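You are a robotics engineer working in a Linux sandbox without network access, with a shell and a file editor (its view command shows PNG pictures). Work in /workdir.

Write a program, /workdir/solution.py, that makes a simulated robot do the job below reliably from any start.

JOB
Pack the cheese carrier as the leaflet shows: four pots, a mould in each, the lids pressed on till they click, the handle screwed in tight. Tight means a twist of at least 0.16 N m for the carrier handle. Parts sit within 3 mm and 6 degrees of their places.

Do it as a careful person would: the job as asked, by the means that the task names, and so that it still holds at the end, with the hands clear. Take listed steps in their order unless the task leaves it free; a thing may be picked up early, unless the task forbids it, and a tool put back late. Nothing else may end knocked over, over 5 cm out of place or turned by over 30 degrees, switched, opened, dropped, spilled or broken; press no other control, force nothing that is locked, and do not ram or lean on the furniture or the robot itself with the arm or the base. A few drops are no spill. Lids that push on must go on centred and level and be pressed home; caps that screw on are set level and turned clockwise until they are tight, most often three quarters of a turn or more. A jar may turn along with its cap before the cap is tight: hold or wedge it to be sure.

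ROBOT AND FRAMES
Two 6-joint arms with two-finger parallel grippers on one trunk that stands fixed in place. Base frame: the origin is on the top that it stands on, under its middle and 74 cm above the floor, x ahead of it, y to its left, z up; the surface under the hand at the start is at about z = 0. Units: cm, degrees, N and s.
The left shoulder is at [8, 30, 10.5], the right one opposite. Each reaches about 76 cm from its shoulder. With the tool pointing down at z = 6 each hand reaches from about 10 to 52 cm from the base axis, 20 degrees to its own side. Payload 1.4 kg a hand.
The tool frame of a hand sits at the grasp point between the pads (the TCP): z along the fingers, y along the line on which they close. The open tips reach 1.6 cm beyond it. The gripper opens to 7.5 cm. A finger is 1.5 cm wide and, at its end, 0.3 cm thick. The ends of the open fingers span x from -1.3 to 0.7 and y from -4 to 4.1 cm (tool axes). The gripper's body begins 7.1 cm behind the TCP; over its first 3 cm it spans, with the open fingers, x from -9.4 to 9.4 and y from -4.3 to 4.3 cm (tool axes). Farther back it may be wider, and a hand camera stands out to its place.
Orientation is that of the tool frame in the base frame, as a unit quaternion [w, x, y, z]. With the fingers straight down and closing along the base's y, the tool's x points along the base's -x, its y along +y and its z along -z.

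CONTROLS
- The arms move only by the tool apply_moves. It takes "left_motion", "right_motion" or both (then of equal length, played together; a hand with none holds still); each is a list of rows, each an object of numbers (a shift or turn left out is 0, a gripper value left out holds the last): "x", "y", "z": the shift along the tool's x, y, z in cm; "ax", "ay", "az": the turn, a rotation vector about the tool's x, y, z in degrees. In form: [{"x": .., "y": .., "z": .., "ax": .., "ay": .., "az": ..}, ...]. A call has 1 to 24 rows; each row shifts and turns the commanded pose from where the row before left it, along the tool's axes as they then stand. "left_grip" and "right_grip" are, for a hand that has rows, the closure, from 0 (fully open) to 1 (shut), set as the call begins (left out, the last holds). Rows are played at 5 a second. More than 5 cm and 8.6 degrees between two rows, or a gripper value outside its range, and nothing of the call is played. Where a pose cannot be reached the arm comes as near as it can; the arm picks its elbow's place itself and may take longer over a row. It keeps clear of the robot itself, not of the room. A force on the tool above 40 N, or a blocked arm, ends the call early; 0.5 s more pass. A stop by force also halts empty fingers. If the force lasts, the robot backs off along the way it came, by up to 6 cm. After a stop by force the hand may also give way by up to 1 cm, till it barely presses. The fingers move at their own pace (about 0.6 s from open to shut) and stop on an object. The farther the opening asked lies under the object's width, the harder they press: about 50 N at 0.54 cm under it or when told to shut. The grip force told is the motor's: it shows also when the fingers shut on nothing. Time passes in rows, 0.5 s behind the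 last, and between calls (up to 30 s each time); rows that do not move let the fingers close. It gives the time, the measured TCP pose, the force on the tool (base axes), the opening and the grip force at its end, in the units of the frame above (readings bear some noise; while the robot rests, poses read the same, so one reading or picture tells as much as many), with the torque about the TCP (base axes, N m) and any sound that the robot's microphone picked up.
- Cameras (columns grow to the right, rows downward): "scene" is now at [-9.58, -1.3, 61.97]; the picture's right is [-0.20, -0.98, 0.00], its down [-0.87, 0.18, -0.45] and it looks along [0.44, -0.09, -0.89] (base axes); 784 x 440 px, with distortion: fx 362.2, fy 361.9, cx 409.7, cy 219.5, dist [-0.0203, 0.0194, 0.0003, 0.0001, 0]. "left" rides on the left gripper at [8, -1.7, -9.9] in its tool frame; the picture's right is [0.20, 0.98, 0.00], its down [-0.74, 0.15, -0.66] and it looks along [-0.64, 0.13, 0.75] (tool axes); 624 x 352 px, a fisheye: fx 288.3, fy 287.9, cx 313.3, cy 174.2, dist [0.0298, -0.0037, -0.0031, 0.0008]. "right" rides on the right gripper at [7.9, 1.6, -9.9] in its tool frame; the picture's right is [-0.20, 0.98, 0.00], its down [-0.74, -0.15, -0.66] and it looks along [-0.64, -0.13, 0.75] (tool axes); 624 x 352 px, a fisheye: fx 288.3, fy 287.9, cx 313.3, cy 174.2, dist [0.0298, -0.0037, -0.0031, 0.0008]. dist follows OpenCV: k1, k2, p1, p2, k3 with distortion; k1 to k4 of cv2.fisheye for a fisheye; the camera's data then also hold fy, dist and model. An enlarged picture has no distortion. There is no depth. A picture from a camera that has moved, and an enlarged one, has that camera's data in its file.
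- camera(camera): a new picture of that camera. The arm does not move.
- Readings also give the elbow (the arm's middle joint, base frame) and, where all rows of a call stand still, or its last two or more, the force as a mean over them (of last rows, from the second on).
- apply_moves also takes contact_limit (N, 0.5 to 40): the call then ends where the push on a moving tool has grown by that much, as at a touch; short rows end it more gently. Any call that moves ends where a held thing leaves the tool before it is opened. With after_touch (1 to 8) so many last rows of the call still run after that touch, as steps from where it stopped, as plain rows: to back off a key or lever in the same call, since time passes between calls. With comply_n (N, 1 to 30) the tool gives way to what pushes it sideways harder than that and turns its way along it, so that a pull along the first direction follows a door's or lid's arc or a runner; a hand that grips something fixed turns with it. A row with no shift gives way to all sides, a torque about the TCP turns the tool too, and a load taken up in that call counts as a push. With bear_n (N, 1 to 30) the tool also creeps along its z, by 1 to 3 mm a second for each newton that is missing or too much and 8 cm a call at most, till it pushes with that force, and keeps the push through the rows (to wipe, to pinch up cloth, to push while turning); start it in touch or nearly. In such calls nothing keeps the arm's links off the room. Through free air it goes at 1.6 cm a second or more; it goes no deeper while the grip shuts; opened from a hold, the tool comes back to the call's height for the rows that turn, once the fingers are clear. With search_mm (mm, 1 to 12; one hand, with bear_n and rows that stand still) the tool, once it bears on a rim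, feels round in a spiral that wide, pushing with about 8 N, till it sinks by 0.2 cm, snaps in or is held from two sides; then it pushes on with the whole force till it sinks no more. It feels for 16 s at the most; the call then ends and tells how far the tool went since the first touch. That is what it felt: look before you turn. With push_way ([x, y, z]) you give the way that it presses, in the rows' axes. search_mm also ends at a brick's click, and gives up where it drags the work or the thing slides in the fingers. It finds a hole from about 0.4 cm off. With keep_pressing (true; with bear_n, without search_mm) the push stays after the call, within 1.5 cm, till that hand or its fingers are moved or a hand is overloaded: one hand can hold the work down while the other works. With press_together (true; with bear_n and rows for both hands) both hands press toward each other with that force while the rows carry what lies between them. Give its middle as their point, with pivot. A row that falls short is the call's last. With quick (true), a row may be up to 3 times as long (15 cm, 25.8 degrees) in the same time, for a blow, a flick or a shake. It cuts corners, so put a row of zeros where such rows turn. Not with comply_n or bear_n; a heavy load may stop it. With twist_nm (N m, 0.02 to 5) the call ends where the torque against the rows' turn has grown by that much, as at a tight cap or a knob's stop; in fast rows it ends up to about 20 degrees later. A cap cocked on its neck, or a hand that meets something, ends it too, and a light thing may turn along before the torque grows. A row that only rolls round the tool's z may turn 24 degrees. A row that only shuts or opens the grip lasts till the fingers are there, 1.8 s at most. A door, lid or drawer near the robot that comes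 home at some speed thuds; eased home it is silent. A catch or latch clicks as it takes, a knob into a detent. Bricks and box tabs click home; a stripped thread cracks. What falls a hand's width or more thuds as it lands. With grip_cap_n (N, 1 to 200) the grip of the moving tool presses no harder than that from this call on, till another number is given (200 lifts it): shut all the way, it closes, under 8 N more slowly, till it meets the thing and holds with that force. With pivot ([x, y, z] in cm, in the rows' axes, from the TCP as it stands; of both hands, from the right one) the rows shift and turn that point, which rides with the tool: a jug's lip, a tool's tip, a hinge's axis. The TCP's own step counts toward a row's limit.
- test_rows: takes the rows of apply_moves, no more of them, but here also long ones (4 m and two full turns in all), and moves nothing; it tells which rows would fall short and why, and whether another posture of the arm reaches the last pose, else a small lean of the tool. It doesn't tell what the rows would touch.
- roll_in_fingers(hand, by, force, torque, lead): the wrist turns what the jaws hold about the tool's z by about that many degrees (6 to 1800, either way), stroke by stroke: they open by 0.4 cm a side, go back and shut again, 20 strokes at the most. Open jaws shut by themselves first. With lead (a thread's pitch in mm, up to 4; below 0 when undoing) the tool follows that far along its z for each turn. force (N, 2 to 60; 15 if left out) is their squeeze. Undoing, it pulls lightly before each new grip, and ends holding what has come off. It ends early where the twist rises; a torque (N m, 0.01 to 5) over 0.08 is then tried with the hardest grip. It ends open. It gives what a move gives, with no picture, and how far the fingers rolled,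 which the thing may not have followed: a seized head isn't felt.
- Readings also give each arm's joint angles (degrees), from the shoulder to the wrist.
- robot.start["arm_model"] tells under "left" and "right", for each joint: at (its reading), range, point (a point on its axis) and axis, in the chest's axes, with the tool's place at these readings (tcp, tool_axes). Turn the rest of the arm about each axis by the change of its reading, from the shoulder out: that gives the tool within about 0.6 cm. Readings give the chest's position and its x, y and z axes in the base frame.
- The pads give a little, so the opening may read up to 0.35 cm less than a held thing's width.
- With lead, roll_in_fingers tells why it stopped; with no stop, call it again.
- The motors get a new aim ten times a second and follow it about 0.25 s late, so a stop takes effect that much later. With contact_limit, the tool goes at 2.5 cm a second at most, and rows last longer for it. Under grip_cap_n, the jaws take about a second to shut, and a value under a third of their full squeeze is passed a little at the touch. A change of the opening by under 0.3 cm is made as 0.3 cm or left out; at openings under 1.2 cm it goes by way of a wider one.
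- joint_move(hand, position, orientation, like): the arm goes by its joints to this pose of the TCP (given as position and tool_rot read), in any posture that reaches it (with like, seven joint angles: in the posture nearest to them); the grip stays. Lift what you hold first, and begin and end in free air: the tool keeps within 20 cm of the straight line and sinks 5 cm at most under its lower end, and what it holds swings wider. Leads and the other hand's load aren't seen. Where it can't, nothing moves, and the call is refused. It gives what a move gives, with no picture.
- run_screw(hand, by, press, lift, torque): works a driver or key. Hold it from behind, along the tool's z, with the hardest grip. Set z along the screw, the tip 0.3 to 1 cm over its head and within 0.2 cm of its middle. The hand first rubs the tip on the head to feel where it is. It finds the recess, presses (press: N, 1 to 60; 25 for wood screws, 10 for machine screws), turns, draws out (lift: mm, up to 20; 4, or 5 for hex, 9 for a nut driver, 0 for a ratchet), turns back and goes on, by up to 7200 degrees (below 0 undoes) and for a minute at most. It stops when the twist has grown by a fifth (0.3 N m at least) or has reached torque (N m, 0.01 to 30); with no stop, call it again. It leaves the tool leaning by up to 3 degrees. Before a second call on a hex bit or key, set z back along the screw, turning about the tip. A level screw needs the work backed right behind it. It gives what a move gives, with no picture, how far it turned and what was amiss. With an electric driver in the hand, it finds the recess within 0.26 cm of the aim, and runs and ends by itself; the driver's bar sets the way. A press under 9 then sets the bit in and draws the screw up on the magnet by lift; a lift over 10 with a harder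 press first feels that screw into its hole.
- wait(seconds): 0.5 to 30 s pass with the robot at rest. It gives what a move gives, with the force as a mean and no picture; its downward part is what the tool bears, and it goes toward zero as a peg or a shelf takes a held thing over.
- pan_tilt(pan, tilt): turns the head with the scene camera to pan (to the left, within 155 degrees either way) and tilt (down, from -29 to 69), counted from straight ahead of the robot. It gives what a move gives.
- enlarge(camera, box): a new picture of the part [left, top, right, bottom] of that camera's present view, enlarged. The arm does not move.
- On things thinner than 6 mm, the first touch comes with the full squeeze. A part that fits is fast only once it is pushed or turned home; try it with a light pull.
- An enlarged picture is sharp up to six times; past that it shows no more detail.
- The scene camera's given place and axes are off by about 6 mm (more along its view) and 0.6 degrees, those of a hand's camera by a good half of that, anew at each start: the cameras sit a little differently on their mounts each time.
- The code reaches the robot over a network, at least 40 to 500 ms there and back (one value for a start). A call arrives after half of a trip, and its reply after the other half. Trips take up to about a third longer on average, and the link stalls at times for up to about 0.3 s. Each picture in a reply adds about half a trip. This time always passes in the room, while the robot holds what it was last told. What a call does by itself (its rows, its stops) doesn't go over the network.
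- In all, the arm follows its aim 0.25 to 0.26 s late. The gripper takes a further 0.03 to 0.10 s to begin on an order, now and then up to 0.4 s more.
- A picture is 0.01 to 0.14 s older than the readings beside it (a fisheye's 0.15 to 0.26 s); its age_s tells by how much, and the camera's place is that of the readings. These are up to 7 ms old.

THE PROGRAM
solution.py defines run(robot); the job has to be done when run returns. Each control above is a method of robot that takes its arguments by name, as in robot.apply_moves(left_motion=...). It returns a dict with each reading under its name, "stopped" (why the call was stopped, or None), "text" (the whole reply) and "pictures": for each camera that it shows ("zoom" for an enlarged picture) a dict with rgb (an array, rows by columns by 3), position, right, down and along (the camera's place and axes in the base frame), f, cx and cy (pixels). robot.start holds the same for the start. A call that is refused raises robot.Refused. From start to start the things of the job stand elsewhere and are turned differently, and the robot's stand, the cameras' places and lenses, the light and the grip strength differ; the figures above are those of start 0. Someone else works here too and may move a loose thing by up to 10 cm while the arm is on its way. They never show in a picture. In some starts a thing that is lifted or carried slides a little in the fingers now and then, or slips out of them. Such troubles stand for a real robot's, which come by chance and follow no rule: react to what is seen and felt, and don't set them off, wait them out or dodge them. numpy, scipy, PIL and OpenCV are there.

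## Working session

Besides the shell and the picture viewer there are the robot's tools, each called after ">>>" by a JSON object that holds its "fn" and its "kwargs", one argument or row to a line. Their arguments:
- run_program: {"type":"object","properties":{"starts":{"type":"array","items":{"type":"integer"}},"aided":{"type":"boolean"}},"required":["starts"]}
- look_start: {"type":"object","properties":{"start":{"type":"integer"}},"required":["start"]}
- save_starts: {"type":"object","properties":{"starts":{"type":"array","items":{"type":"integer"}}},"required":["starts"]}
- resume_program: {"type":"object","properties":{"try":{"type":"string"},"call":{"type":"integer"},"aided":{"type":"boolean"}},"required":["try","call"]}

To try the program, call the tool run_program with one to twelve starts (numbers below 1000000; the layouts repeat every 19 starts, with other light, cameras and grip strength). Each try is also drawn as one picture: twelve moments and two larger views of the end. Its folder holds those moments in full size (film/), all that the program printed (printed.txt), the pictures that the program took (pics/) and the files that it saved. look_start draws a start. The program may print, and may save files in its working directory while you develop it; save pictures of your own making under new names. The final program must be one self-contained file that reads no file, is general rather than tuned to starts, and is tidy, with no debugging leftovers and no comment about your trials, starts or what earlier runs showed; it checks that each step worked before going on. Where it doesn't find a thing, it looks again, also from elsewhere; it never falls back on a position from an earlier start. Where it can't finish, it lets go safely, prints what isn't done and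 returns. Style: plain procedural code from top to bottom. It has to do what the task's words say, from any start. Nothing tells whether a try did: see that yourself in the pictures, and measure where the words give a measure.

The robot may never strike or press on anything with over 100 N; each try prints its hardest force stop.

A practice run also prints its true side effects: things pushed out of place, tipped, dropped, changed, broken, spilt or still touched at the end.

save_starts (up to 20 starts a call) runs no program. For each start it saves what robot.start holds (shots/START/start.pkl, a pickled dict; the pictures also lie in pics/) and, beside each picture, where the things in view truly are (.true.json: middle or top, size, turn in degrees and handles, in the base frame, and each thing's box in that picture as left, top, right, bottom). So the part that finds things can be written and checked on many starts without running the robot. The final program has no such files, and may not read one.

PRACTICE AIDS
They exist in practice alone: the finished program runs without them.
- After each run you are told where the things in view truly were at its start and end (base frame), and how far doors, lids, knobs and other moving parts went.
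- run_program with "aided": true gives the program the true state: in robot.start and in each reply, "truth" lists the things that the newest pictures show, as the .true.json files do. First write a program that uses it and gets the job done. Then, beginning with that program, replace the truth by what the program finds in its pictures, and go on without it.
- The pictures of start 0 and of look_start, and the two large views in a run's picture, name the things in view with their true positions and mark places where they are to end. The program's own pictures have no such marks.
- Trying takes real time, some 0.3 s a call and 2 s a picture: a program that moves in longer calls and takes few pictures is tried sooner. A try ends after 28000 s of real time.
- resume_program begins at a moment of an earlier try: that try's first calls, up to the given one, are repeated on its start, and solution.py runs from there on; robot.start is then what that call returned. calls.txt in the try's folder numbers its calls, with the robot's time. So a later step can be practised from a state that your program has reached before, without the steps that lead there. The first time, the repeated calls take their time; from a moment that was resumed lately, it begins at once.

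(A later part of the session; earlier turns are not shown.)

```bash
cd /workdir/dev; sed -n 1,345p job.py
```

```text
# ---------------------------------------------------------------- searching

def seat_of(carrier, name, place):
    """The part as it sits at this place of the carrier."""
    return thing(name, carrier["p"] + carrier["R"] @ (PLACES[place] + (PARTS[name]["seat"] if name in PARTS else 0) * UP))


def on_carrier(item):
    carrier = state["carrier"]
    return np.abs((middle(item) - carrier["p"]) @ carrier["R"])[:2].max() < 9


def find_carrier():
    """Finds the carrier with the head camera, which it also serves to tell that camera's true distance."""
    old = state["carrier"]
    turned = compass(old["R"][:, 0]) if old else 0
    postures = [packed(thing(CARRIER, np.zeros(3), turn([0, 0, turned + a]))) for a in range(-42, 45, 6)]
    for attempt, (y, half) in enumerate(((0, 35), (0, 20), (-25, 20), (25, 20))):
        for hand in SIDE if old or attempt else ():
            park(hand, 30, 16)
        centre = np.array([30.0, y, 0.0])
        view = survey(centre, half + 6)
        found = scan(view, postures, centre, (15, half), (1, 1, 0.3, 1, 1, 5), tries=5, step=0.5)
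        dbg_show("carrier", view, found[:1])  #D
        if found and found[0]["fit"] > 0.55:
            carrier = refine(view, found[0], slack=(2, 2, 2, 1, 1, 2))
            sight = carrier["p"] - view["position"]
            state["head offset"] += float(np.clip(carrier["p"][2] / -unit(sight)[2], -3.5, 3.5))
            dbg("head offset", state["head offset"], carrier["fit"])  #D
            place = view["position"] - sight * view["position"][2] / sight[2]
            state["carrier"] = thing(CARRIER, place, turn([0, 0, compass(carrier["R"][:, 0])]))
            state["left"]["carrier"] = state["right"]["carrier"] = state["carrier"]
            state["carrier lost"] = False
            return
    raise Trouble("the carrier is not to be seen")


def postures_of(name, fallen):
    """The ways in which a part usually stands or lies, or those in which it may come to rest after a fall."""
    if not fallen:
        ways = [(0, 0)] + [(90, heading) for heading in range(0, 360, 10) if name == "handle"]
        return [resting(name, tilt, heading, 0.4 * UP) for tilt, heading in ways]
    steps = ((0, 360), (22, 60), (45, 36), (67, 24), (88, 15), (115, 30), (143, 30), (180, 360))
    return [resting(name, tilt, heading, height * UP) for height in (0.6, 5.0)
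            for tilt, step in steps for heading in range(0, 360, step)]


def credible(view, carrier, item):
    """Whether a fit is good enough for a loose part, and lies where and how one can lie."""
    name, is_usual = item["name"], tilt_of(item) < 10 or item["name"] == "handle"
    is_clear = item["fit"] > (0.56 if name == "handle" else 0.6 if is_usual else 0.67) and worth(item) > 15
    is_at_hand = middle(item)[0] < ROOM_AHEAD + (7 if is_usual and item["fit"] > 0.72 and worth(item) > 30 else 0)
    is_flat = min(abs(tilt_of(item) - tilt) for tilt in PARTS[name]["rests"]) < 20
    is_resting = -1 < lowest(item) < 11 if on_carrier(item) else (is_flat or worth(item) > 35) and -2 < lowest(item) < 3
    is_packed = (tilt_of(item) < 12 or item["fit"] < 0.72) and any(
        kind == name and in_line(view, item, seat_of(carrier, name, place)) for kind, place in state["placed"])
    is_phantom = sum(apart(item, other) < 2 for other in state["phantoms"]) > 1
    return is_clear and is_at_hand and is_resting and not is_packed and not is_phantom


def note(view, carrier, seen):
    """Enters the credible ones of these fits in the list of loose things, and gives them."""
    fresh = [item for item in seen if shown(view, item, [packed(carrier)]) and credible(view, carrier, item)]
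    state["loose"] = [old for old in state["loose"] if all(apart(old, new) > 3.5 for new in fresh)] + fresh
    return fresh


def comb(view, carrier, name, centre, half, fallen=False):
    """Scans a picture for loose parts of this kind, and notes them."""
    near = view["position"][2] < 45
    slack = (2, 2, 2, 15, 15, 15) if fallen else (1, 1, 1, 4, 4, 8) if near else (1, 1, 0.3, 2, 2, 8)
    seen = scan(view, postures_of(name, fallen), centre, half, slack, [packed(carrier)], 40 if fallen else 14)
    dbg_show(("fallen_" if fallen else "loose_") + name, view, seen[:6])  #D
    return note(view, carrier, seen)


def viewpoints(hand, drop):
    """Takes pictures in turn: of the spot of a drop, by the head camera past the arm, and by the hand's all round.

    Gives each with the carrier as that camera sees it, and the middle and half size of the area it covers."""
    def from_hand(outward, distance):
        park(hand, outward, distance)
        place, axes = pose(hand)
        return look(hand, WIDEST), state[hand]["carrier"], (place - 6 * axes[:, 0]) * [1, 1, 0], (20, 20)

    if drop is not None:
        distance = np.linalg.norm(drop[:2] - arm_foot(hand))
        yield from_hand(SIDE[hand] * bearing(hand, drop), np.clip(distance - 9, 16, 40))
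    centre = np.array([27.0, state["carrier"]["p"][1] + 22 * SIDE[hand], 0.0])
    for outward in (40, -30, 90, -60):
        park(hand, outward)
        yield survey(centre, 36), state["carrier"], centre, (25, 35)
    for distance, outward in ((30, 30), (30, -10), (30, -50), (16, -50), (16, 0), (16, 50), (16, 100), (30, 70)):
        yield from_hand(outward, distance)


def search(name):
    """Looks for the parts of this kind till one is found; after a drop, till all are."""
    hand, drop, pictures = PARTS[name]["hand"], state["fallen"].get(name), []
    for view, carrier, centre, half in viewpoints(hand, drop):
        pictures.append((view, carrier, centre, half))
        for kind in PARTS:
            if PARTS[kind]["hand"] == hand and missing(kind) > 0:
                comb(view, carrier, kind, centre, half)
        if drop is not None and missing(name) > 0:
            comb(view, carrier, name, centre, half, fallen=True)
        if missing(name) <= 0 or (drop is None and loose(name)):
            return
    for view, carrier, centre, half in pictures if drop is None else ():
        if comb(view, carrier, name, centre, half, fallen=True):
            return


def straighten(hand, view, item):
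    """Uses a part that stands upright on the table to correct the hand's tilt."""
    limit = 4 if state[hand]["levelled"] else 9
    return level(hand, view, item) if tilt_of(item) < limit and not on_carrier(item) else item


def inspect(hand, item):
    """Looks at a loose part and its neighbours with the hand's camera; gives the part as it is found now."""
    name, heading = item["name"], bearing(hand, middle(item))
    distance = np.linalg.norm(middle(item)[:2] - arm_foot(hand)) - 2.5
    height = max(2 * middle(item)[2] - lowest(item) + 3.5, 12.0 if on_carrier(item) else 7.5)
    spot = np.append(arm_foot(hand), height) + turn([0, 0, heading]) @ [max(distance, 16), 0, 0]
    leans = np.arange(np.clip(3 * (distance - 16), -25, 0), 55, 5)
    lean = next((lean for lean in leans if joint_room(hand, spot, leaning(heading, lean)) > 8), 55)
    travel(hand, spot, leaning(heading, lean), OPEN)
    view, carrier, centre = look(hand, WIDE), state[hand]["carrier"], middle(item) * [1, 1, 0]
    if on_carrier(item):
        carrier = sight_carrier(hand, view, [item], 2.0)
    state["loose"] = [other for other in state["loose"] if other is not item]
    fresh = comb(view, carrier, name, centre, (15, 15))
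    if all(apart(item, other) > 4 for other in fresh):
        found = locate(view, item, [packed(carrier)], 2.5, (1.5, 1.5, 1.5, 12, 12, 12))
        dbg_show("inspect", view, [found])  #D
        fresh += note(view, carrier, [found])
    if all(apart(item, other) > 4 for other in fresh) and (tilt_of(item) > 10 or name in state["fallen"]):
        fresh += comb(view, carrier, name, centre, (10, 10), fallen=True)
    found = min(fresh, key=lambda other: apart(item, other), default=None)
    if not found or apart(item, found) > 4:
        state["phantoms"].append(item)
        state["searched"] = False
        raise Trouble(f"the {name} is no longer where it was seen")
    return straighten(hand, view, found)


def sight_carrier(hand, view, others, spread):
    """Finds the carrier in the hand's picture and corrects the hand's tilt by it."""
    slack = (1, 1, 1, 3, 3, 4)
    carrier = locate(view, packed(state[hand]["carrier"]), others, spread, slack)
    for spin, reach, enough in ((2.5, 0.8, 0.72), (-2.5, 0.8, 0.72), (0, 3.0, 0.5), (5, 1.5, 0.5), (-5, 1.5, 0.5)):
        if carrier["fit"] < enough:
            turned = dict(carrier, R=turn([0, 0, spin]) @ carrier["R"])
            carrier = best_fit(carrier, locate(view, turned, others, reach, slack, tries=3))
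    if carrier["fit"] < 0.46:
        dbg_show("nocarrier", view, [carrier])  #D
        state["carrier lost"] = True
        raise Trouble("the carrier is no longer where it was seen")
    state[hand]["carrier"] = level(hand, view, carrier)
    return state[hand]["carrier"]


def sight_held(hand, view):
    """Finds how the held part sits in the fingers, also where it has slid or swung in them."""
    place, axes = pose(hand)
    held = at_tool(state[hand]["held"], place, axes)
    found = locate(view, held, spread=0.7, slack=(1, 1, 1, 6, 6, 6))
    for swing in (0, 12, -12, 25, -25, 40, -40):
        if found["fit"] < 0.7:
            spin = turn(swing * axes[:, 1])
            swung = dict(held, p=place + spin @ (held["p"] - place), R=spin @ held["R"])
            found = best_fit(found, locate(view, swung, spread=1.6, slack=(1, 1, 1, 8, 8, 8)))
    if found["fit"] < 0.45:
        dbg_show("noheld", view, [found])  #D
        raise Trouble(f"the {held['name']} in the fingers is not to be made out")
    state[hand]["held"] = in_hand(hand, found)
    return found


# ---------------------------------------------------------------- taking up and putting down

def grip_of(item):
    """Where the part is gripped as it now stands or lies: height on the part, depth on the pad, width."""
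    return PARTS[item["name"]]["standing" if tilt_of(item) < 35 else "lying"]


def grasp_pose(item, heading, lean, above=0.0):
    height, depth, _ = grip_of(item)
    axis = item["R"][:, 2]
    axes = (between(UP, axis) if tilt_of(item) < 35 else np.eye(3)) @ leaning(heading, lean)
    return item["p"] + height * axis + above * UP - depth * axes[:, 2], axes


def holding(held, target, axes, above=0.0):
    """The tool pose, nearest to the given axes, that holds the part as the target stands."""
    axes = between(axes @ held["R"][:, 2], target["R"][:, 2]) @ axes
    return target["p"] + above * UP - axes @ held["p"], axes


def reaches(hand, place, axes, above, room=6):
    return joint_room(hand, place, axes) > room and joint_room(hand, place + above * UP, axes) > room / 2


def choose_heading(hand, item, lean, above, posts):
    """The heading for gripping a standing part that leaves most room, or None where the arm can't do it."""
    options = []
    for roll in (0, 15, -15, 30, -30, 45, -45, 60, -60, 75, -75, 90, -90):
        heading = bearing(hand, item["p"]) + roll
        gap = clearance(hand, *grasp_pose(item, heading, lean), grip_of(item)[2] + 1.5, posts)
        options.append((min(gap, 1.4) - abs(roll) / 120, gap, heading))
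    return next((heading for _, gap, heading in sorted(options, reverse=True)
                 if gap > -0.5 and reaches(hand, *grasp_pose(item, heading, lean), above)), None)


def plan_carry(hand, item, place):
    """The least lean, and the two headings, with which the hand both takes the part and sets it in its place."""
    name = item["name"]
    seat, posts = seat_of(state[hand]["carrier"], name, place), obstacles(hand, item)
    if on_carrier(item):
        posts = posts[np.linalg.norm(posts[:, :2] - item["p"][:2], axis=1) > 1.5]
    for lean in (15, 20, 10, 25, 5, 30, 0, 35, -10, 40, -20, 45, 50):
        if name != "handle":
            onto = choose_heading(hand, seat, lean, PARTS[name]["depth"] + 2.5, posts[:3])
        else:
            onto = viewing_heading(hand, seat, lean) if len(stroke_headings(hand, seat, lean)) > 20 else None
        heading = None if onto is None else choose_heading(hand, item, lean, 5.0, posts)
        if heading is not None:
            return lean, heading, onto
    raise Trouble(f"the {name} or its place is out of reach")


def take(hand, item, heading, lean):
    """Comes down on the part after a last look at it, and grips it."""
    name, (height, depth, width) = item["name"], grip_of(item)
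    standing, opening = tilt_of(item) < 35, min(width + 1.6, OPEN)
    clear = (PARTS[name]["height"] - height if standing else width / 2) + 1.7 - depth
    travel(hand, *grasp_pose(item, heading, lean, clear + 0.7), opening)
    view, around = look(hand), [packed(state[hand]["carrier"])]
    found = locate(view, item, around, 1.3)
    dbg_show("sight", view, [found])  #D
    if found["fit"] < 0.52 or tinted(view, found, around)[0] < 0.35 or grip_of(found) != grip_of(item):
        raise Trouble(f"the {name} is no longer where it was seen")
    found = straighten(hand, view, found)
    if not standing and tilt_of(found) < 170:
        heading += wrapped(2 * (compass(found["R"][:, 2]) - heading)) / 2
    grasp = grasp_pose(found, heading, lean)
    blocked = move(hand, grasp_pose(found, heading, lean, clear), grasp, pace=1.0, contact_limit=12)
    if not blocked:
        settle(hand, *grasp, within=0.13, tries=2)
    held = in_hand(hand, found)
    dbg("grasp error", pose(hand)[0] - grasp[0], held["p"])  #D
    if pose(hand)[0][2] - grasp[0][2] > 0.7:
        raise Trouble(f"the fingers met something beside the {name}")
    set_jaws(hand, 0, SQUEEZE)
    if not -0.6 < reading(hand, "grip_width") - width < 0.4:
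        raise Trouble(f"the fingers did not close on the {name}")
    state[hand]["held"] = held
    state["loose"] = [other for other in state["loose"] if apart(other, found) > 3.5]
    if tilt_of(found) < 3 and found["p"][2] < 1.8 and not on_carrier(found):
        state[hand]["spots"].append(found["p"])


def release(hand):
    """Opens the fingers just clear of the part and draws them back from it."""
    state[hand]["held"] = None
    set_jaws(hand, min(float(reading(hand, "grip_width")) + 1.7, OPEN))
    place, axes = pose(hand)
    move(hand, within_reach(hand, place + 2.2 * UP - 1.5 * axes[:, 2], axes), pace=1.5, rest=1)


def slant(held, lean):
    """The held part's tilt toward the tool's heading when the tool leans so."""
    axis = leaning(0, lean) @ held["R"][:, 2]
    return np.degrees(np.arctan2(axis[0], axis[2]))


def find_rest(hand, held, tilt, posts, suits=None):
    """A free spot where the hand can put the held part down with this tilt: gives the part there and the tool's axes."""
    lean = wrapped(slant(held, 0) - tilt)
    spots = state[hand]["spots"] + [state[hand]["carrier"]["p"] - [15, 0, 0]]
    spots.sort(key=lambda spot: abs(np.linalg.norm(spot[:2] - arm_foot(hand)) - 28 - lean / 8))
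    for roll in (0, 30, -30, 60, -60, 90, -90) if -31 < lean < 76 else ():
        for spot in spots:
            heading = bearing(hand, spot) + roll
            target = resting(held["name"], tilt, heading, spot)
            place, axes = holding(held, target, leaning(heading, lean))
            if (clearance(hand, place, axes, 6.0, posts, held) > 0.8
                    and clearance(hand, place, axes, 6.0, with_floor(posts, spot[2])) > 0.2
                    and reaches(hand, place, axes, 4.0) and (not suits or suits(target))):
                return target, axes
    return None


def put_down(hand, target, axes):
    """Lowers the held part till it touches, and lets go."""
    travel(hand, *holding(state[hand]["held"], target, axes, 3.2))
    view = look(hand, WIDE)
    try:
        held = sight_held(hand, view)
        dbg_show("held", view, [held])  #D
    except Trouble as trouble:
        print(trouble)
    place, axes = holding(state[hand]["held"], target, pose(hand)[1])
    move(hand, (place + 1.5 * UP, axes))
    load = bearing_force(hand)
    for depth in (0.6, 0.6, 1.2, 1.8, 2.4):
        move(hand, (place - depth * UP, axes), pace=0.5, contact_limit=7)
        if pose(hand)[0][2] < place[2] + 1.3 and bearing_force(hand) > load + 2.0:
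            break
    dbg("put down error", pose(hand)[0] - place)  #D
    release(hand)
    name, tilt = target["name"], tilt_of(target)
    spot = np.append(middle(target)[:2], lowest(target))
    state["loose"].append(resting(name, 0, 0, spot) if tilt <= PARTS[name]["steady"] + 1 else target)


def lying_grasps(hand, item, posts, leans=(-25, -20, -30, -15, 0, 10, -10, 20, 30, 40)):
    """The headings and leans with which the hand can grip a lying part across its axis."""
    toward = compass(item["R"][:, 2]) if tilt_of(item) < 170 else bearing(hand, item["p"]) + 60
    posts = with_floor(posts, min(lowest(item), 1.0))
    for lean in leans:
        for heading in (toward, toward + 180):
            place, axes = grasp_pose(item, heading, lean)
            if clearance(hand, place, axes, grip_of(item)[2] + 1.2, posts) > 0 and reaches(hand, place, axes, 4.0):
                yield heading, lean


def plan_righting(hand, item):
    """How to grip a lying part and where to put it so that it stands, or failing that lies better than now."""
    name, tilt, posts = item["name"], tilt_of(item), obstacles(hand, item)
    grasps = list(lying_grasps(hand, item, posts))

    def well_laid(target):
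        return any(abs(wrapped(heading - compass(target["R"][:, 2]))) < 1
                   for heading, _ in lying_grasps(hand, target, posts, (-25,)))

    aims = [(aim, None) for aim in (0, 10, 20, 27, 45, 70) if aim <= PARTS[name]["steady"]]
    aims += [(aim, None) for aim in (90, 105, 120) if tilt > aim + 35] + [(143 if name == "lid" else 90, well_laid)]
    for aim, suits in aims:
        for heading, lean in sorted(grasps, key=lambda grasp: abs(grasp[1] - 5)) if suits else grasps:
            place, axes = grasp_pose(item, heading, lean)
            held = dict(item, p=(item["p"] - place) @ axes, R=axes.T @ item["R"])
```

```bash
cd /workdir/dev; sed -n 345,680p job.py
```

```text
            held = dict(item, p=(item["p"] - place) @ axes, R=axes.T @ item["R"])
            side = np.sign(slant(held, lean)) if tilt < 170 else 1
            rest = find_rest(hand, held, side * aim, posts, suits)
            if rest:
                return heading, lean, rest
    raise Trouble(f"the {name} lies where the hand can't right it")


# ---------------------------------------------------------------- packing

TIGHT = 0.16  # N m
MOST_STROKES = 24
SPARE_TRIES = 14


def sight_seat(hand, place, spread):
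    """Finds the held part and what it goes onto in one picture; gives the part as it is to sit."""
    view = look(hand)
    held = sight_held(hand, view)
    name = held["name"]
    carrier = sight_carrier(hand, view, [held], spread)
    held, seat = at_tool(state[hand]["held"], *pose(hand)), seat_of(carrier, name, place)
    dbg_show("seat", view, [dict(held, fit=state[hand]["held"]["fit"]), carrier])  #D
    below = seat_of(carrier, PARTS[name]["onto"], place)
    around = dict(carrier, parts=[part for part in carrier["parts"] if np.any(part[1][:2] != PLACES[place, :2])])
    found = locate(view, below, [held, around], 0.25, (0.15, 0.15, 0.05, 0.3, 0.3, 0.3), tries=2)
    dbg("below off", found["p"] - below["p"], found["fit"])  #D
    dbg_truth(view, held, found if found["fit"] > 0.55 else below, place)  #D
    return thing(name, seat["p"] + (found["p"] - below["p"] if found["fit"] > 0.55 else 0))


def line_up(hand, place, seat, nudge):
    """Brings the held part over the mouth of its seat, nudged along the line of sight; gives the seat so aimed at."""
    depth = PARTS[seat["name"]]["depth"]
    for _ in range(3):
        hover = holding(state[hand]["held"], seat, pose(hand)[1], depth + 0.8)
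        if joint_room(hand, *hover) < 0:
            raise Trouble(f"the {seat['name']} has turned too far in the fingers")
        move(hand, hover, pace=1.5)
        settle(hand, *hover, within=0.2, tries=1)
        seat = sight_seat(hand, place, 0.6)
        held = at_tool(state[hand]["held"], *pose(hand))
        dbg("hover error", held["p"] - seat["p"] - (depth + 0.8) * UP, held["R"][:2, 2] * 57.3)  #D
        if np.linalg.norm((held["p"] - seat["p"])[:2]) < 0.35 and tilt_of(held) < 3:
            break
    seat = dict(seat, p=seat["p"] + turn([0, 0, heading_of(pose(hand)[1])]) @ [nudge, 0, 0])
    mouth = holding(state[hand]["held"], seat, pose(hand)[1], depth + 0.3)
    move(hand, mouth)
    settle(hand, *mouth, within=0.08)
    dbg("mouth error", pose(hand)[0] - mouth[0])  #D
    return seat


def clicked():
    return "snap" in state["heard"] or "click" in state["heard"]


def press_lid(hand, over):
    """Presses the lid ever harder till it clicks; tells whether it did."""
    for force in (7, 14, 20, 26, 32):
        press(hand, force, over)
        dbg("press error", force, pose(hand)[0] - over)  #D
        if clicked():
            break
    press(hand, 0)
    return clicked()


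def insert(hand, place, heading, lean):
    """Carries the held part to the carrier and lowers it into its seat, lining it up anew where it catches."""
    name = state[hand]["held"]["name"]
    seat, depth = seat_of(state[hand]["carrier"], name, place), PARTS[name]["depth"]
    dbg_arm(name)  #D
    travel(hand, *holding(state[hand]["held"], seat, leaning(heading, lean), depth + 2.0))
    seat = sight_seat(hand, place, 2.0)
    for nudge in (0, -1, 1, 0, -1.6, 1.6):
        seat = line_up(hand, place, seat, nudge * PARTS[name]["play"])
        if name == "handle": dbg_save("over stud")  #D
        state["heard"] = ""
        goal, axes = holding(state[hand]["held"], seat, pose(hand)[1], {"mould": 0.6, "handle": 0.4}.get(name, -0.1))
        move(hand, (goal, axes), pace=0.6, contact_limit=10)
        dbg("seat error", pose(hand)[0] - goal)  #D
        if name == "lid":
            home = press_lid(hand, goal)
        else:
            home = pose(hand)[0][2] - goal[2] < 0.9 and (name != "handle" or start_thread(hand, lean))
        if home:
            return release(hand)
        rise(hand, max(goal[2] + depth + 1.0 - pose(hand)[0][2], 0.5))
    raise Trouble(f"the {name} does not go into its place")


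def review(hand, name, place, felt):
    """Looks whether the part sits in its place; one that lies near it instead is noted as loose.

    A part that was felt to go home counts as packed unless the picture plainly shows otherwise."""
    view = look(hand)
    carrier = sight_carrier(hand, view, [seat_of(state[hand]["carrier"], name, place)], 0.9)
    seat = seat_of(carrier, name, place)
    found = locate(view, seat, [packed(carrier)], 0.9)
    dbg_show("check", view, [found, carrier])  #D
    dbg("CHECK", name, found["p"] - seat["p"], found["R"][:2, 2] * 57.3)  #D
    in_place = np.linalg.norm(found["p"] - seat["p"]) < 0.45 and tilt_of(found) < 6
    if (felt and (in_place or found["fit"] < 0.7)) or (name in ("pot", "mould") and in_place and found["fit"] > 0.55):
        state["placed"].append((name, place))
        return True
    if found["fit"] < 0.7 or not note(view, carrier, [found]):
        state["fallen"][name] = seat["p"]
        state["searched"] = False
    return False


def stroke_headings(hand, seat, lean):
    """The headings, five degrees apart and clockwise, through which the hand can turn the seated handle."""
    centre = bearing(hand, seat["p"])
    return [centre + roll for roll in range(60, -61, -5) if joint_room(hand, *grasp_pose(seat, centre + roll, lean)) > 7]


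def viewing_heading(hand, seat, lean):
    """Of the first headings of a stroke, the one from which the camera best sees the boss between the pots."""
    def askew(heading):
        place, axes = grasp_pose(seat, heading, lean)
        return abs(wrapped(4 * (compass(place + axes @ CAMERA[hand] - seat["p"]) - compass(state[hand]["carrier"]["R"][:, 0]))))

    return min(stroke_headings(hand, seat, lean)[:-12], key=askew)


def twist(hand, centre, angle, **options):
    """Turns the tool clockwise about the upright through the centre; tells whether a limit stopped that."""
    place, axes = pose(hand)
    spins = [turn([0, 0, -part]) for part in np.linspace(0, angle, int(abs(angle) / 8) + 2)[1:]]
    return move(hand, *[(centre + spin @ (place - centre), spin @ axes) for spin in spins], swing=8.5, **options)


def sight_handle(hand):
    """Finds the handle on the carrier's stud; gives it, and its offset from where it is to sit."""
    view = look(hand)
    seat = seat_of(state[hand]["carrier"], "handle", MIDDLE)
    carrier = sight_carrier(hand, view, [seat], 0.9)
    seat = seat_of(carrier, "handle", MIDDLE)
    found = locate(view, dict(seat, p=seat["p"] + 0.3 * UP), [packed(carrier)], 0.9)
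    dbg_show("handle", view, [found, carrier])  #D
    dbg("HANDLE", found["p"] - seat["p"], found["R"][:2, 2] * 57.3, found["fit"], "carrier", carrier["p"], compass(carrier["R"][:, 0]))  #D
    return found, found["p"] - seat["p"]


def on_stud(handle, offset):
    return handle["fit"] > 0.5 and np.linalg.norm(offset[:2]) < 0.35 and offset[2] < 0.72 and tilt_of(handle) < 8


def knob_of(handle):
    return handle["p"] + PARTS["handle"]["standing"][0] * handle["R"][:, 2]


def start_thread(hand, lean):
    """Gives the held handle its first stroke if it stands on the stud; tells whether it does."""
    press(hand, 5)
    handle, offset = sight_handle(hand)
    if on_stud(handle, offset):
        last = stroke_headings(hand, handle, lean)[-1]
        state["threaded"], state[hand]["held"] = True, None
        twist(hand, knob_of(handle), wrapped(heading_of(pose(hand)[1]) - last), twist_nm=0.15)
    press(hand, 0)
    return state["threaded"]


def tighten(hand, knob, idle):
    """Turns on in small steps, holding the carrier down, till the twist is safely over TIGHT; tells whether it came."""
    set_jaws(hand, 0)
    press(hand, 14)
    twists = [0.0]
    while len(twists) < 16 and min(twists[-2:]) < TIGHT + 0.11:
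        twist(hand, knob, 2.0, rest=2)
        twists.append(reading(hand, "torque")[2] - idle)
    dbg("TIGHTEN", np.array(twists), idle)  #D
    press(hand, 0)
    return sorted(twists)[-2] > TIGHT + 0.06


def screw_in(hand):
    """Turns the handle that stands on the stud, stroke by stroke, till it is tight."""
    seat = seat_of(state[hand]["carrier"], "handle", MIDDLE)
    lean = max(range(15, 45, 5), key=lambda lean: len(stroke_headings(hand, seat, lean)) - lean / 5.1)
    headings, opening = stroke_headings(hand, seat, lean), grip_of(seat)[2] + 1.9
    if len(headings) < 8:
        raise Trouble("the handle is out of reach")
    travel(hand, *grasp_pose(seat, headings[0], lean, 3.6), opening)
    idle, snug = [], False
    for stroke in range(MOST_STROKES):
        handle, offset = sight_handle(hand)
        if not on_stud(handle, offset):
            state.update(threaded=False, searched=False)
            state["fallen"]["handle"] = seat["p"]
            raise Trouble("the handle is not on the stud")
        knob = knob_of(handle)
        upright = thing("handle", knob - knob_of(thing("handle", np.zeros(3))))
        if stroke == 0:
            move(hand, grasp_pose(upright, headings[0], lean, 3.0), grasp_pose(upright, headings[0], lean), pace=1.0)
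        settle(hand, *grasp_pose(upright, headings[0], lean), within=0.25, tries=2)
        if snug and tighten(hand, knob, np.median(idle) if idle else 0.05):
            release(hand)
            if offset[2] > 0.28:
                raise Trouble("the handle binds before it is home")
            return
        set_jaws(hand, 0, SQUEEZE)
        press(hand, 6)
        snug = twist(hand, knob, wrapped(heading_of(pose(hand)[1]) - headings[-1]), twist_nm=0.15)
        dbg("STROKE", stroke, snug, reading(hand, "torque"))  #D
        if not snug:
            idle.append(reading(hand, "torque")[2])
            snug = idle[-1] > np.median(idle) + 0.12
        press(hand, 0, opening=opening)
        turned = heading_of(pose(hand)[1])
        back = turned + np.linspace(0, wrapped(headings[0] - turned), int(abs(wrapped(headings[0] - turned)) / 8) + 2)
        move(hand, *[grasp_pose(upright, heading, lean) for heading in back[1:]], swing=8.5, rest=1)
    raise Trouble("the handle does not come tight")


def recover(hand):
    """Frees the hand after a trouble: what it still holds is put down, and the fingers are drawn clear."""
    if state[hand]["wound"].any():
        press(hand, 0)
    held = state[hand]["held"]
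    if held:
        posts = obstacles(hand)
        side = np.sign(slant(held, 20))
        rest = next(filter(None, (find_rest(hand, held, side * tilt, posts) for tilt in (0, 20, 90, 143))), None)
        if not rest:
            raise Trouble(f"there is no room to put the {held['name']} down")
        put_down(hand, *rest)
    elif pose(hand)[0][2] < 15:
        release(hand)
    name, state["dropped"] = state["dropped"], None
    if name and np.linalg.norm((pose(hand)[0] - seat_of(state[hand]["carrier"], name, state["aim"])["p"])[:2]) < 5:
        review(hand, name, state["aim"], False)


def free_places(name):
    """The places that still lack this part, the farthest from its arm first."""
    places = [MIDDLE] if name == "handle" else range(4)
    foot = arm_foot(PARTS[name]["hand"])
    return sorted((place for place in places if (name, place) not in state["placed"]),
                  key=lambda place: -np.linalg.norm(seat_of(state["carrier"], name, place)["p"][:2] - foot))


def advance(name):
    """One step toward packing the next part of this kind: finds it, and either rights it or puts it in."""
    hand = PARTS[name]["hand"]
    if state["carrier lost"]:
        find_carrier()
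    if state["threaded"]:
        screw_in(hand)
        return review(hand, name, MIDDLE, True)
    if missing(name) > 0 and not (state["searched"] and loose(name)):
        search(name)
        state["searched"] = True
    if not loose(name):
        raise Trouble(f"no {name} is to be seen")
    item = inspect(hand, min(loose(name), key=lambda item: (tilt_of(item) < 35, apart(item, state["carrier"]))))
    if tilt_of(item) >= 35:
        heading, lean, rest = plan_righting(hand, item)
        dbg("RIGHTING", name, item["p"], item["R"][:, 2], heading, lean, rest[0]["p"], rest[0]["R"][:, 2], heading_of(rest[1]), rest[1][:, 2])  #D
        take(hand, item, heading, lean)
        return put_down(hand, *rest)
    places = free_places(name)
    gaps = [apart(item, seat_of(state[hand]["carrier"], name, place)) for place in places]
    place = state["aim"] = places[np.argmin(gaps)] if min(gaps) < 3 else places[0]
    if name != "lid" and min(gaps) < (0.8 if name == "handle" else 0.45) and tilt_of(item) < 6:
        state["loose"] = [other for other in state["loose"] if apart(other, item) > 3.5]
        return state.update(threaded=True) if name == "handle" else state["placed"].append((name, place))
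    lean, heading, onto = plan_carry(hand, item, place)
    dbg("PLAN", name, place, item["p"], lean, heading, onto)  #D
    take(hand, item, heading, lean)
    insert(hand, place, onto, lean)
    if name != "handle" and not review(hand, name, place, name == "lid"):
        raise Trouble(f"the {name} does not sit right")


def lacking(name):
    return PARTS[name]["count"] - [kind for kind, _ in state["placed"]].count(name)


def pack(name):
    """Packs all parts of one kind; tells whether that worked. Gives up where one trouble comes again and again."""
    state["searched"], troubles = False, []
    for _ in range(PARTS[name]["count"] + SPARE_TRIES):
        try:
            if troubles:
                recover(PARTS[name]["hand"])
            if lacking(name):
                advance(name)
            troubles = []
            dbg_save(name)  #D
        except Trouble as trouble:
            print("Trouble:", trouble)
            troubles.append(str(trouble))
            dbg_save("trouble")  #D
        if not lacking(name) or (troubles and troubles.count(troubles[-1]) > 3):
            break
    return not lacking(name)


def withdraw(hand):
    """Puts down what the hand may still hold and takes it clear of the work."""
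    for _ in range(3):
        try:
            if state[hand]["held"] or gripping(hand):
                recover(hand)
            return park(hand, 20)
        except Trouble as trouble:
            print("Trouble:", trouble)


def run(robot):
    start = robot.start
    state.update(robot=robot, reading=start, model=start["arm_model"], chest=np.array(start["chest position"]),
                 head=start["pictures"]["scene"], carrier=None, placed=[], loose=[], phantoms=[], fallen={},
                 heard="", dropped=None, searched=False, threaded=False, aim=0)
    state.update({"head offset": 0.0, "carrier lost": True})
    for hand in SIDE:
        state[hand] = dict(skew=np.zeros(3), levelled=False, mounts=[], held=None, carrier=None, spots=[], wound=np.zeros(6))
    dbg_load()  #D
    for name in PARTS:
        if not lacking(name): continue  #D
        done = pack(name)
        if not done or name in ("pot", "handle"):
            withdraw(PARTS[name]["hand"])
        if not done:
            break
    undone = [f"{lacking(name)} {name}" for name in PARTS if lacking(name)]
    print("Not done: " + ", ".join(undone) if undone else "The carrier is packed.")
    dbg_flush()  #D
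```

```bash
cd /workdir/dev; cat dv.py t2.py t5.py sheet.py ed.py | cut -c1-220; python sheet.py /tmp/s1.jpg 2 700 ../runs/014_start52/v135_loose_mould.jpg ../runs/014_start52/v137_loose_mould.jpg ../runs/014_start52/v139_sight.jpg ../runs/014_start52/v160_fallen_mould.jpg ../runs/014_start52/v162_fallen_mould.jpg ../runs/014_start52/v133*.jpg; ls ../runs/014_start52 | grep -E "v1[3-6].*jpg" | tr '\n' ' '
```

```text
import json,sys
import numpy as np, cv2
np.set_printoptions(precision=2,suppress=True,linewidth=200)
def load(path,C=None):
    c=json.load(open(path.replace('.png','.json')))
    for k in('position','right','down','along','dist'):
        if k in c: c[k]=np.array(c[k],float)
    c['rgb']=cv2.imread(path)[:,:,::-1].copy()
    if C: C.find_edges(c)
    return c
def show(C,view,items,scale=2,edges=False,others=()):
    im=view['rgb'].copy()
    if 'clear' in view: im[~view['clear']]=im[~view['clear']]//2+np.array([0,60,0],np.uint8)
    im=cv2.resize(im,None,fx=scale,fy=scale,interpolation=cv2.INTER_CUBIC)
    if edges:
        for u,v in (view['edges']+.5)*scale-.5: im[min(int(round(v)),im.shape[0]-1),min(int(round(u)),im.shape[1]-1)]=(0,255,0)
    cols=[(255,255,0),(255,0,255),(0,255,255),(255,128,0)]
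    for i,it in enumerate(items):
        P,_=C.outline(view,it,[o for o in list(items)+list(others) if o is not it])
        for u,v in (C.project(view,P@it['R'].T+it['p'])+.5)*scale-.5:
            if abs(u)<1e4 and abs(v)<1e4: cv2.circle(im,(int(round(u)),int(round(v))),1,cols[i%4],-1)
    return im[:,:,::-1].copy()
def tilt(it): return np.degrees(np.arcsin(it['R'][:2,2]))
import pickle
def loadv(path,C):
    d=pickle.load(open(path,'rb')); v=d['view']; v['rgb']=cv2.imdecode(d['png'],1)
    v['clear']=np.unpackbits(d['clear'])[:v['rgb'].shape[0]*v['rgb'].shape[1]].reshape(v['rgb'].shape[:2]).astype(bool)
    C.find_edges(v); return v,d['items'],d['others']
import sys,pickle,time,json,signal
import built as S, numpy as np
from dv import *
signal.alarm(0)
def init(n):
    st=pickle.load(open(f'../shots/{n}/start.pkl','rb'))
    S.state.update(model=st['arm_model'],chest=np.array(st['chest position']),placed=[],loose=[],phantoms=[],fallen={})
    T=json.load(open(f'../shots/{n}/pics/000_scene.true.json'))['things']
    c=[t for t in T if t['name']=='cheese carrier'][0]
    S.state['carrier']=S.thing(S.CARRIER,[*c['centre'][:2],0],S.turn([0,0,(c['yaw']+45)%90-45]))
    for h in S.SIDE: S.state[h]=dict(skew=np.zeros(3),held=None,carrier=S.state['carrier'],spots=[],wound=np.zeros(6))
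    return T
if __name__=='__main__':
  for n in (7,2,0):
    T=init(n); c=S.state['carrier']['p']
    S.state['placed']=[(k,p) for k in('pot','mould','lid') for p in range(4)]
    S.state['right']['spots']=[np.array([x,c[1]-15-8.4*k,.6]) for x in(39.8,31.3) for k in range(4)]
    seat=S.seat_of(S.state['carrier'],'handle',4)
    print(n,c,[(l,len(S.stroke_headings('right',seat,l))) for l in(10,15,20,25,30)])
    for pos in ([23.7,c[1]-29,.6],[20,-36,0],[18,-22,0]):
      for h in range(0,360,45):
        it=S.resting('handle',90,h,np.array(pos)); t=time.time()
        try:
            hd,l,(tg,ax)=S.plan_righting('right',it); S.joint_room('right',*S.grasp_pose(it,hd,l)); a=S.dbg_angles.copy()
            pl,A=S.grasp_pose(it,hd,l); held=dict(it,p=(it['p']-pl)@A,R=A.T@it['R']); S.joint_room('right',*S.holding(held,tg,ax))
            print(pos,h,'pick',round(S.wrapped(hd)),l,a.round(0),'->',S.middle(tg),round(S.tilt_of(tg)),round(S.heading_of(ax)),S.dbg_angles.round(0),round(time.time()-t,1))
        except S.Trouble as e: print(pos,h,e,round(time.time()-t,1))
from t2 import *
for n in range(19):
    T=init(n); c=S.state['carrier']['p']
    S.state['placed']=[(k,p) for k in('pot','mould','lid') for p in range(4)]
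    S.state['right']['spots']=[np.array([*t['centre'][:2],.6]) for t in T if t['name'] in('cheese mould','cheese lid')]
    h=[t for t in T if 'handle' in t['name']]
    if not h: print(n,'no handle in truth'); continue
    h=h[0]; print(n,c[:2],h['centre'],h['yaw'],h['tilt'],h['foot_top_z'],len(S.state['right']['spots']),end=' :: ')
    for hd0 in (h['yaw'],h['yaw']+180):
        it=S.resting('handle',h['tilt'],hd0,np.array([*h['centre'][:2],h['foot_top_z'][0]])); out=[]
        for k in range(3):
            try:
                hd,l,(tg,ax)=S.plan_righting('right',it); out.append('l%d r%d>%d'%(l,S.wrapped(hd-S.bearing('right',it['p'])),S.tilt_of(tg))); it=tg
                if S.tilt_of(tg)<30: out.append(str(np.round(S.plan_carry('right',tg,4))[0])); break
            except S.Trouble as e: out.append(str(e)); break
        print(out,end=' ')
    print()
import sys,cv2,numpy as np,os
out=sys.argv[1]; cols=int(sys.argv[2]); W=int(sys.argv[3]); fs=sys.argv[4:]
ims=[]
for f in fs:
    im=cv2.imread(f); s=W/im.shape[1]; im=cv2.resize(im,None,fx=s,fy=s,interpolation=cv2.INTER_AREA)[:, :W]
    cv2.putText(im,os.path.basename(f)[:-4],(4,16),0,0.5,(0,255,255),1); ims.append(im)
rows=[]
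for k in range(0,len(ims),cols):
    H=max(i.shape[0] for i in ims[k:k+cols]); r=np.zeros((H,W*cols,3),np.uint8)
    for j,i in enumerate(ims[k:k+cols]): r[:i.shape[0],j*W:j*W+i.shape[1]]=i
    rows.append(r)
cv2.imwrite(out,np.vstack(rows))
def sub(f,a,b,n=1):
    s=open(f).read(); assert s.count(a)>=1,(f,a); assert n==0 or s.count(a)==n,(f,a,s.count(a)); open(f,'w').write(s.replace(a,b))
def fn(f,name,new):
    import re
    s=open(f).read(); m=re.search(r'^def '+name+r'\(.*?(?=^\S|\Z)',s,re.S|re.M); 
    m=re.search(r'^def '+name+r'\([^\n]*\n(?:(?:[ \t][^\n]*)?\n)*',s,re.M); assert m,name
    open(f,'w').write(s[:m.start()]+(new.strip('\n')+'\n\n\n' if new else '')+s[m.end():])
v135_loose_mould.jpg v137_loose_mould.jpg v139_sight.jpg v144_seat.jpg v147_seat.jpg v150_seat.jpg v156_check.jpg v160_fallen_mould.jpg v160_loose_mould.jpg v162_fallen_mould.jpg v162_inspect.jpg v162_loose_mould.jpg v164_fallen_mould.jpg v164_inspect.jpg v164_loose_mould.jpg v168_inspect.jpg v168_loose_mould.jpg [ WARN:0@0.026] global loadsave.cpp:275 findDecoder imread_('../runs/014_start52/v133*.jpg'): can't open/read file: check file path/integrity
Traceback (most recent call last):
  File "/workdir/dev/sheet.py", line 5, in <module>
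    im=cv2.imread(f); s=W/im.shape[1]; im=cv2.resize(im,None,fx=s,fy=s,interpolation=cv2.INTER_AREA)[:, :W]
                          ^^^^^^^^
AttributeError: 'NoneType' object has no attribute 'shape'
```

```bash
cd /workdir/dev; R=../runs/014_start52; python sheet.py /tmp/s1.jpg 2 700 $R/v135_loose_mould.jpg $R/v137_loose_mould.jpg $R/v139_sight.jpg $R/v160_fallen_mould.jpg $R/v162_fallen_mould.jpg $R/v168_inspect.jpg; grep -nE "v1(3[0-9]|6[0-9]) |Trouble" $R/printed.txt | cut -c1-330
```

```text
59:Trouble: the pot slipped out of the fingers
232:Trouble: the mould slipped out of the fingers
238:    v135 loose_mould [48.37 16.04  0.89] [-0.02 -0.02  1.  ] fit 0.66/140; [44.26 17.1   0.72] [-0.01 -0.04  1.  ] fit 0.56/114; [33.47 -6.38  0.25] [-0.04 -0.04  1.  ] fit 0.48/159; [28.02  5.54  1.88] [ 0.08 -0.01  1.  ] fit 0.66/89; [28.83 -2.07  1.99] [ 0.   -0.06  1.  ] fit 0.34/142; [ 37.56 -10.22   0.57] [-0.  0.  1.]
242:    v137 loose_mould [28.25  6.72  1.19] [-0.   -0.01  1.  ] fit 0.78/121; [41.57 -4.71  0.48] [-0.02  0.02  1.  ] fit 0.28/94; [29.11 -8.99  0.53] [ 0.   -0.02  1.  ] fit 0.25/85; [43.09 16.39  0.44] [-0.04  0.01  1.  ] fit 0.29/119; [36.97 13.68  0.56] [-0.04 -0.05  1.  ] fit 0.28/112; [32.3  -2.35  0.22] [-0.01  0.01  1. 
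245:    v139 sight [28.37  7.25  0.37] [-0.01 -0.01  1.  ] fit 0.76/122
279:Trouble: the mould does not sit right
285:    v160 loose_mould [47.02 18.93  0.29] [-0.04 -0.03  1.  ] fit 0.50/154; [32.77 -6.4   0.69] [ 0.02 -0.02  1.  ] fit 0.40/164; [22.04 -8.97 -0.11] [-0.03  0.01  1.  ] fit 0.36/101; [37.42 -4.22  0.76] [-0.01  0.01  1.  ] fit 0.35/130; [ 8.53 25.38  0.69] [ 0.03 -0.06  1.  ] fit 0.35/180; [45.1   0.36  0.52] [ 0. -0.  1.] f
286:    v160 fallen_mould [45.26 16.84  7.37] [-0.7   0.01 -0.72] fit 0.79/90; [34.69  5.55  7.5 ] [0.82 0.44 0.37] fit 0.79/70; [47.52 11.77  8.42] [-0.66  0.75  0.06] fit 0.69/95; [36.14 -4.29  0.76] [-0.32 -0.62  0.71] fit 0.57/169; [36.94 -2.69  6.7 ] [-0.46  0.82  0.35] fit 0.47/126
289:    v162 loose_mould [44.59 14.7   0.81] [0.01 0.04 1.  ] fit 0.36/111; [50.29 18.49  0.16] [-0.01 -0.02  1.  ] fit 0.38/164; [48.61  4.69 -0.52] [0.01 0.04 1.  ] fit 0.33/168; [36.35 13.9   0.28] [-0.04  0.01  1.  ] fit 0.28/137; [51.39  2.12  0.64] [-0.02 -0.04  1.  ] fit 0.27/176; [34.75  3.36  0.31] [-0.02  0.    1.  ] f
290:    v162 inspect [35.91  6.05  6.6 ] [0.8  0.6  0.02] fit 0.63/87
291:    v162 fallen_mould [36.85  6.72 10.37] [-0.01 -0.01 -1.  ] fit 0.73/131; [40.81 14.93  8.69] [ 0.54 -0.84 -0.03] fit 0.59/101; [33.18  8.75 11.85] [ 0.29  0.49 -0.82] fit 0.51/84; [35.44 -0.72  0.07] [0.27 0.02 0.96] fit 0.54/111; [44.34  3.34  6.38] [-0.   -1.   -0.01] fit 0.57/92; [34.81  1.69  5.98] [0.72 0.02 0.69] fi
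292:Trouble: the mould lies where the hand can't right it
296:    v164 loose_mould [48.27 17.62 -0.02] [ 0.16 -0.1   0.98] fit 0.48/139; [47.67  4.67 -0.02] [0.06 0.02 1.  ] fit 0.42/142; [48.34  9.47  1.07] [-0.05 -0.04  1.  ] fit 0.39/108; [44.68 17.43  0.12] [-0.07 -0.02  1.  ] fit 0.38/125; [51.89  2.1  -0.15] [0.07 0.01 1.  ] fit 0.34/176; [36.1  13.05  0.6 ] [-0.03  0.02  1.  ] f
297:    v164 inspect [36.53  6.5  10.67] [ 0.01  0.01 -1.  ] fit 0.68/132
298:    v164 fallen_mould [36.89  6.8  10.14] [-0.01 -0.01 -1.  ] fit 0.74/131; [42.64  6.98 -0.32] [ 0.68 -0.09  0.73] fit 0.55/88; [41.05 12.04  7.67] [-0.54 -0.84  0.04] fit 0.53/105; [41.93 13.27 10.8 ] [ 0.61  0.06 -0.79] fit 0.47/102; [32.9  11.48 11.51] [ 0.59  0.05 -0.8 ] fit 0.48/98; [43.31  0.9  10.73] [ 0.31  0.6  -0.
299:Trouble: the mould lies where the hand can't right it
305:    v168 loose_mould [50.98  6.24  0.48] [0.03 0.05 1.  ] fit 0.52/94; [48.57 17.94 -0.15] [ 0.14 -0.11  0.98] fit 0.45/136; [47.5   4.74  0.16] [0.05 0.01 1.  ] fit 0.38/132; [45.02 17.64  0.14] [-0.01  0.01  1.  ] fit 0.37/123; [36.64  7.51  0.26] [ 0.05 -0.03  1.  ] fit 0.34/115; [52.09  2.23 -0.11] [ 0.05 -0.01  1.  ] fi
306:    v168 inspect [36.89  6.81 10.07] [-0.01 -0.02 -1.  ] fit 0.76/131
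307:Trouble: the mould lies where the hand can't right it
315:Trouble: the mould lies where the hand can't right it
```

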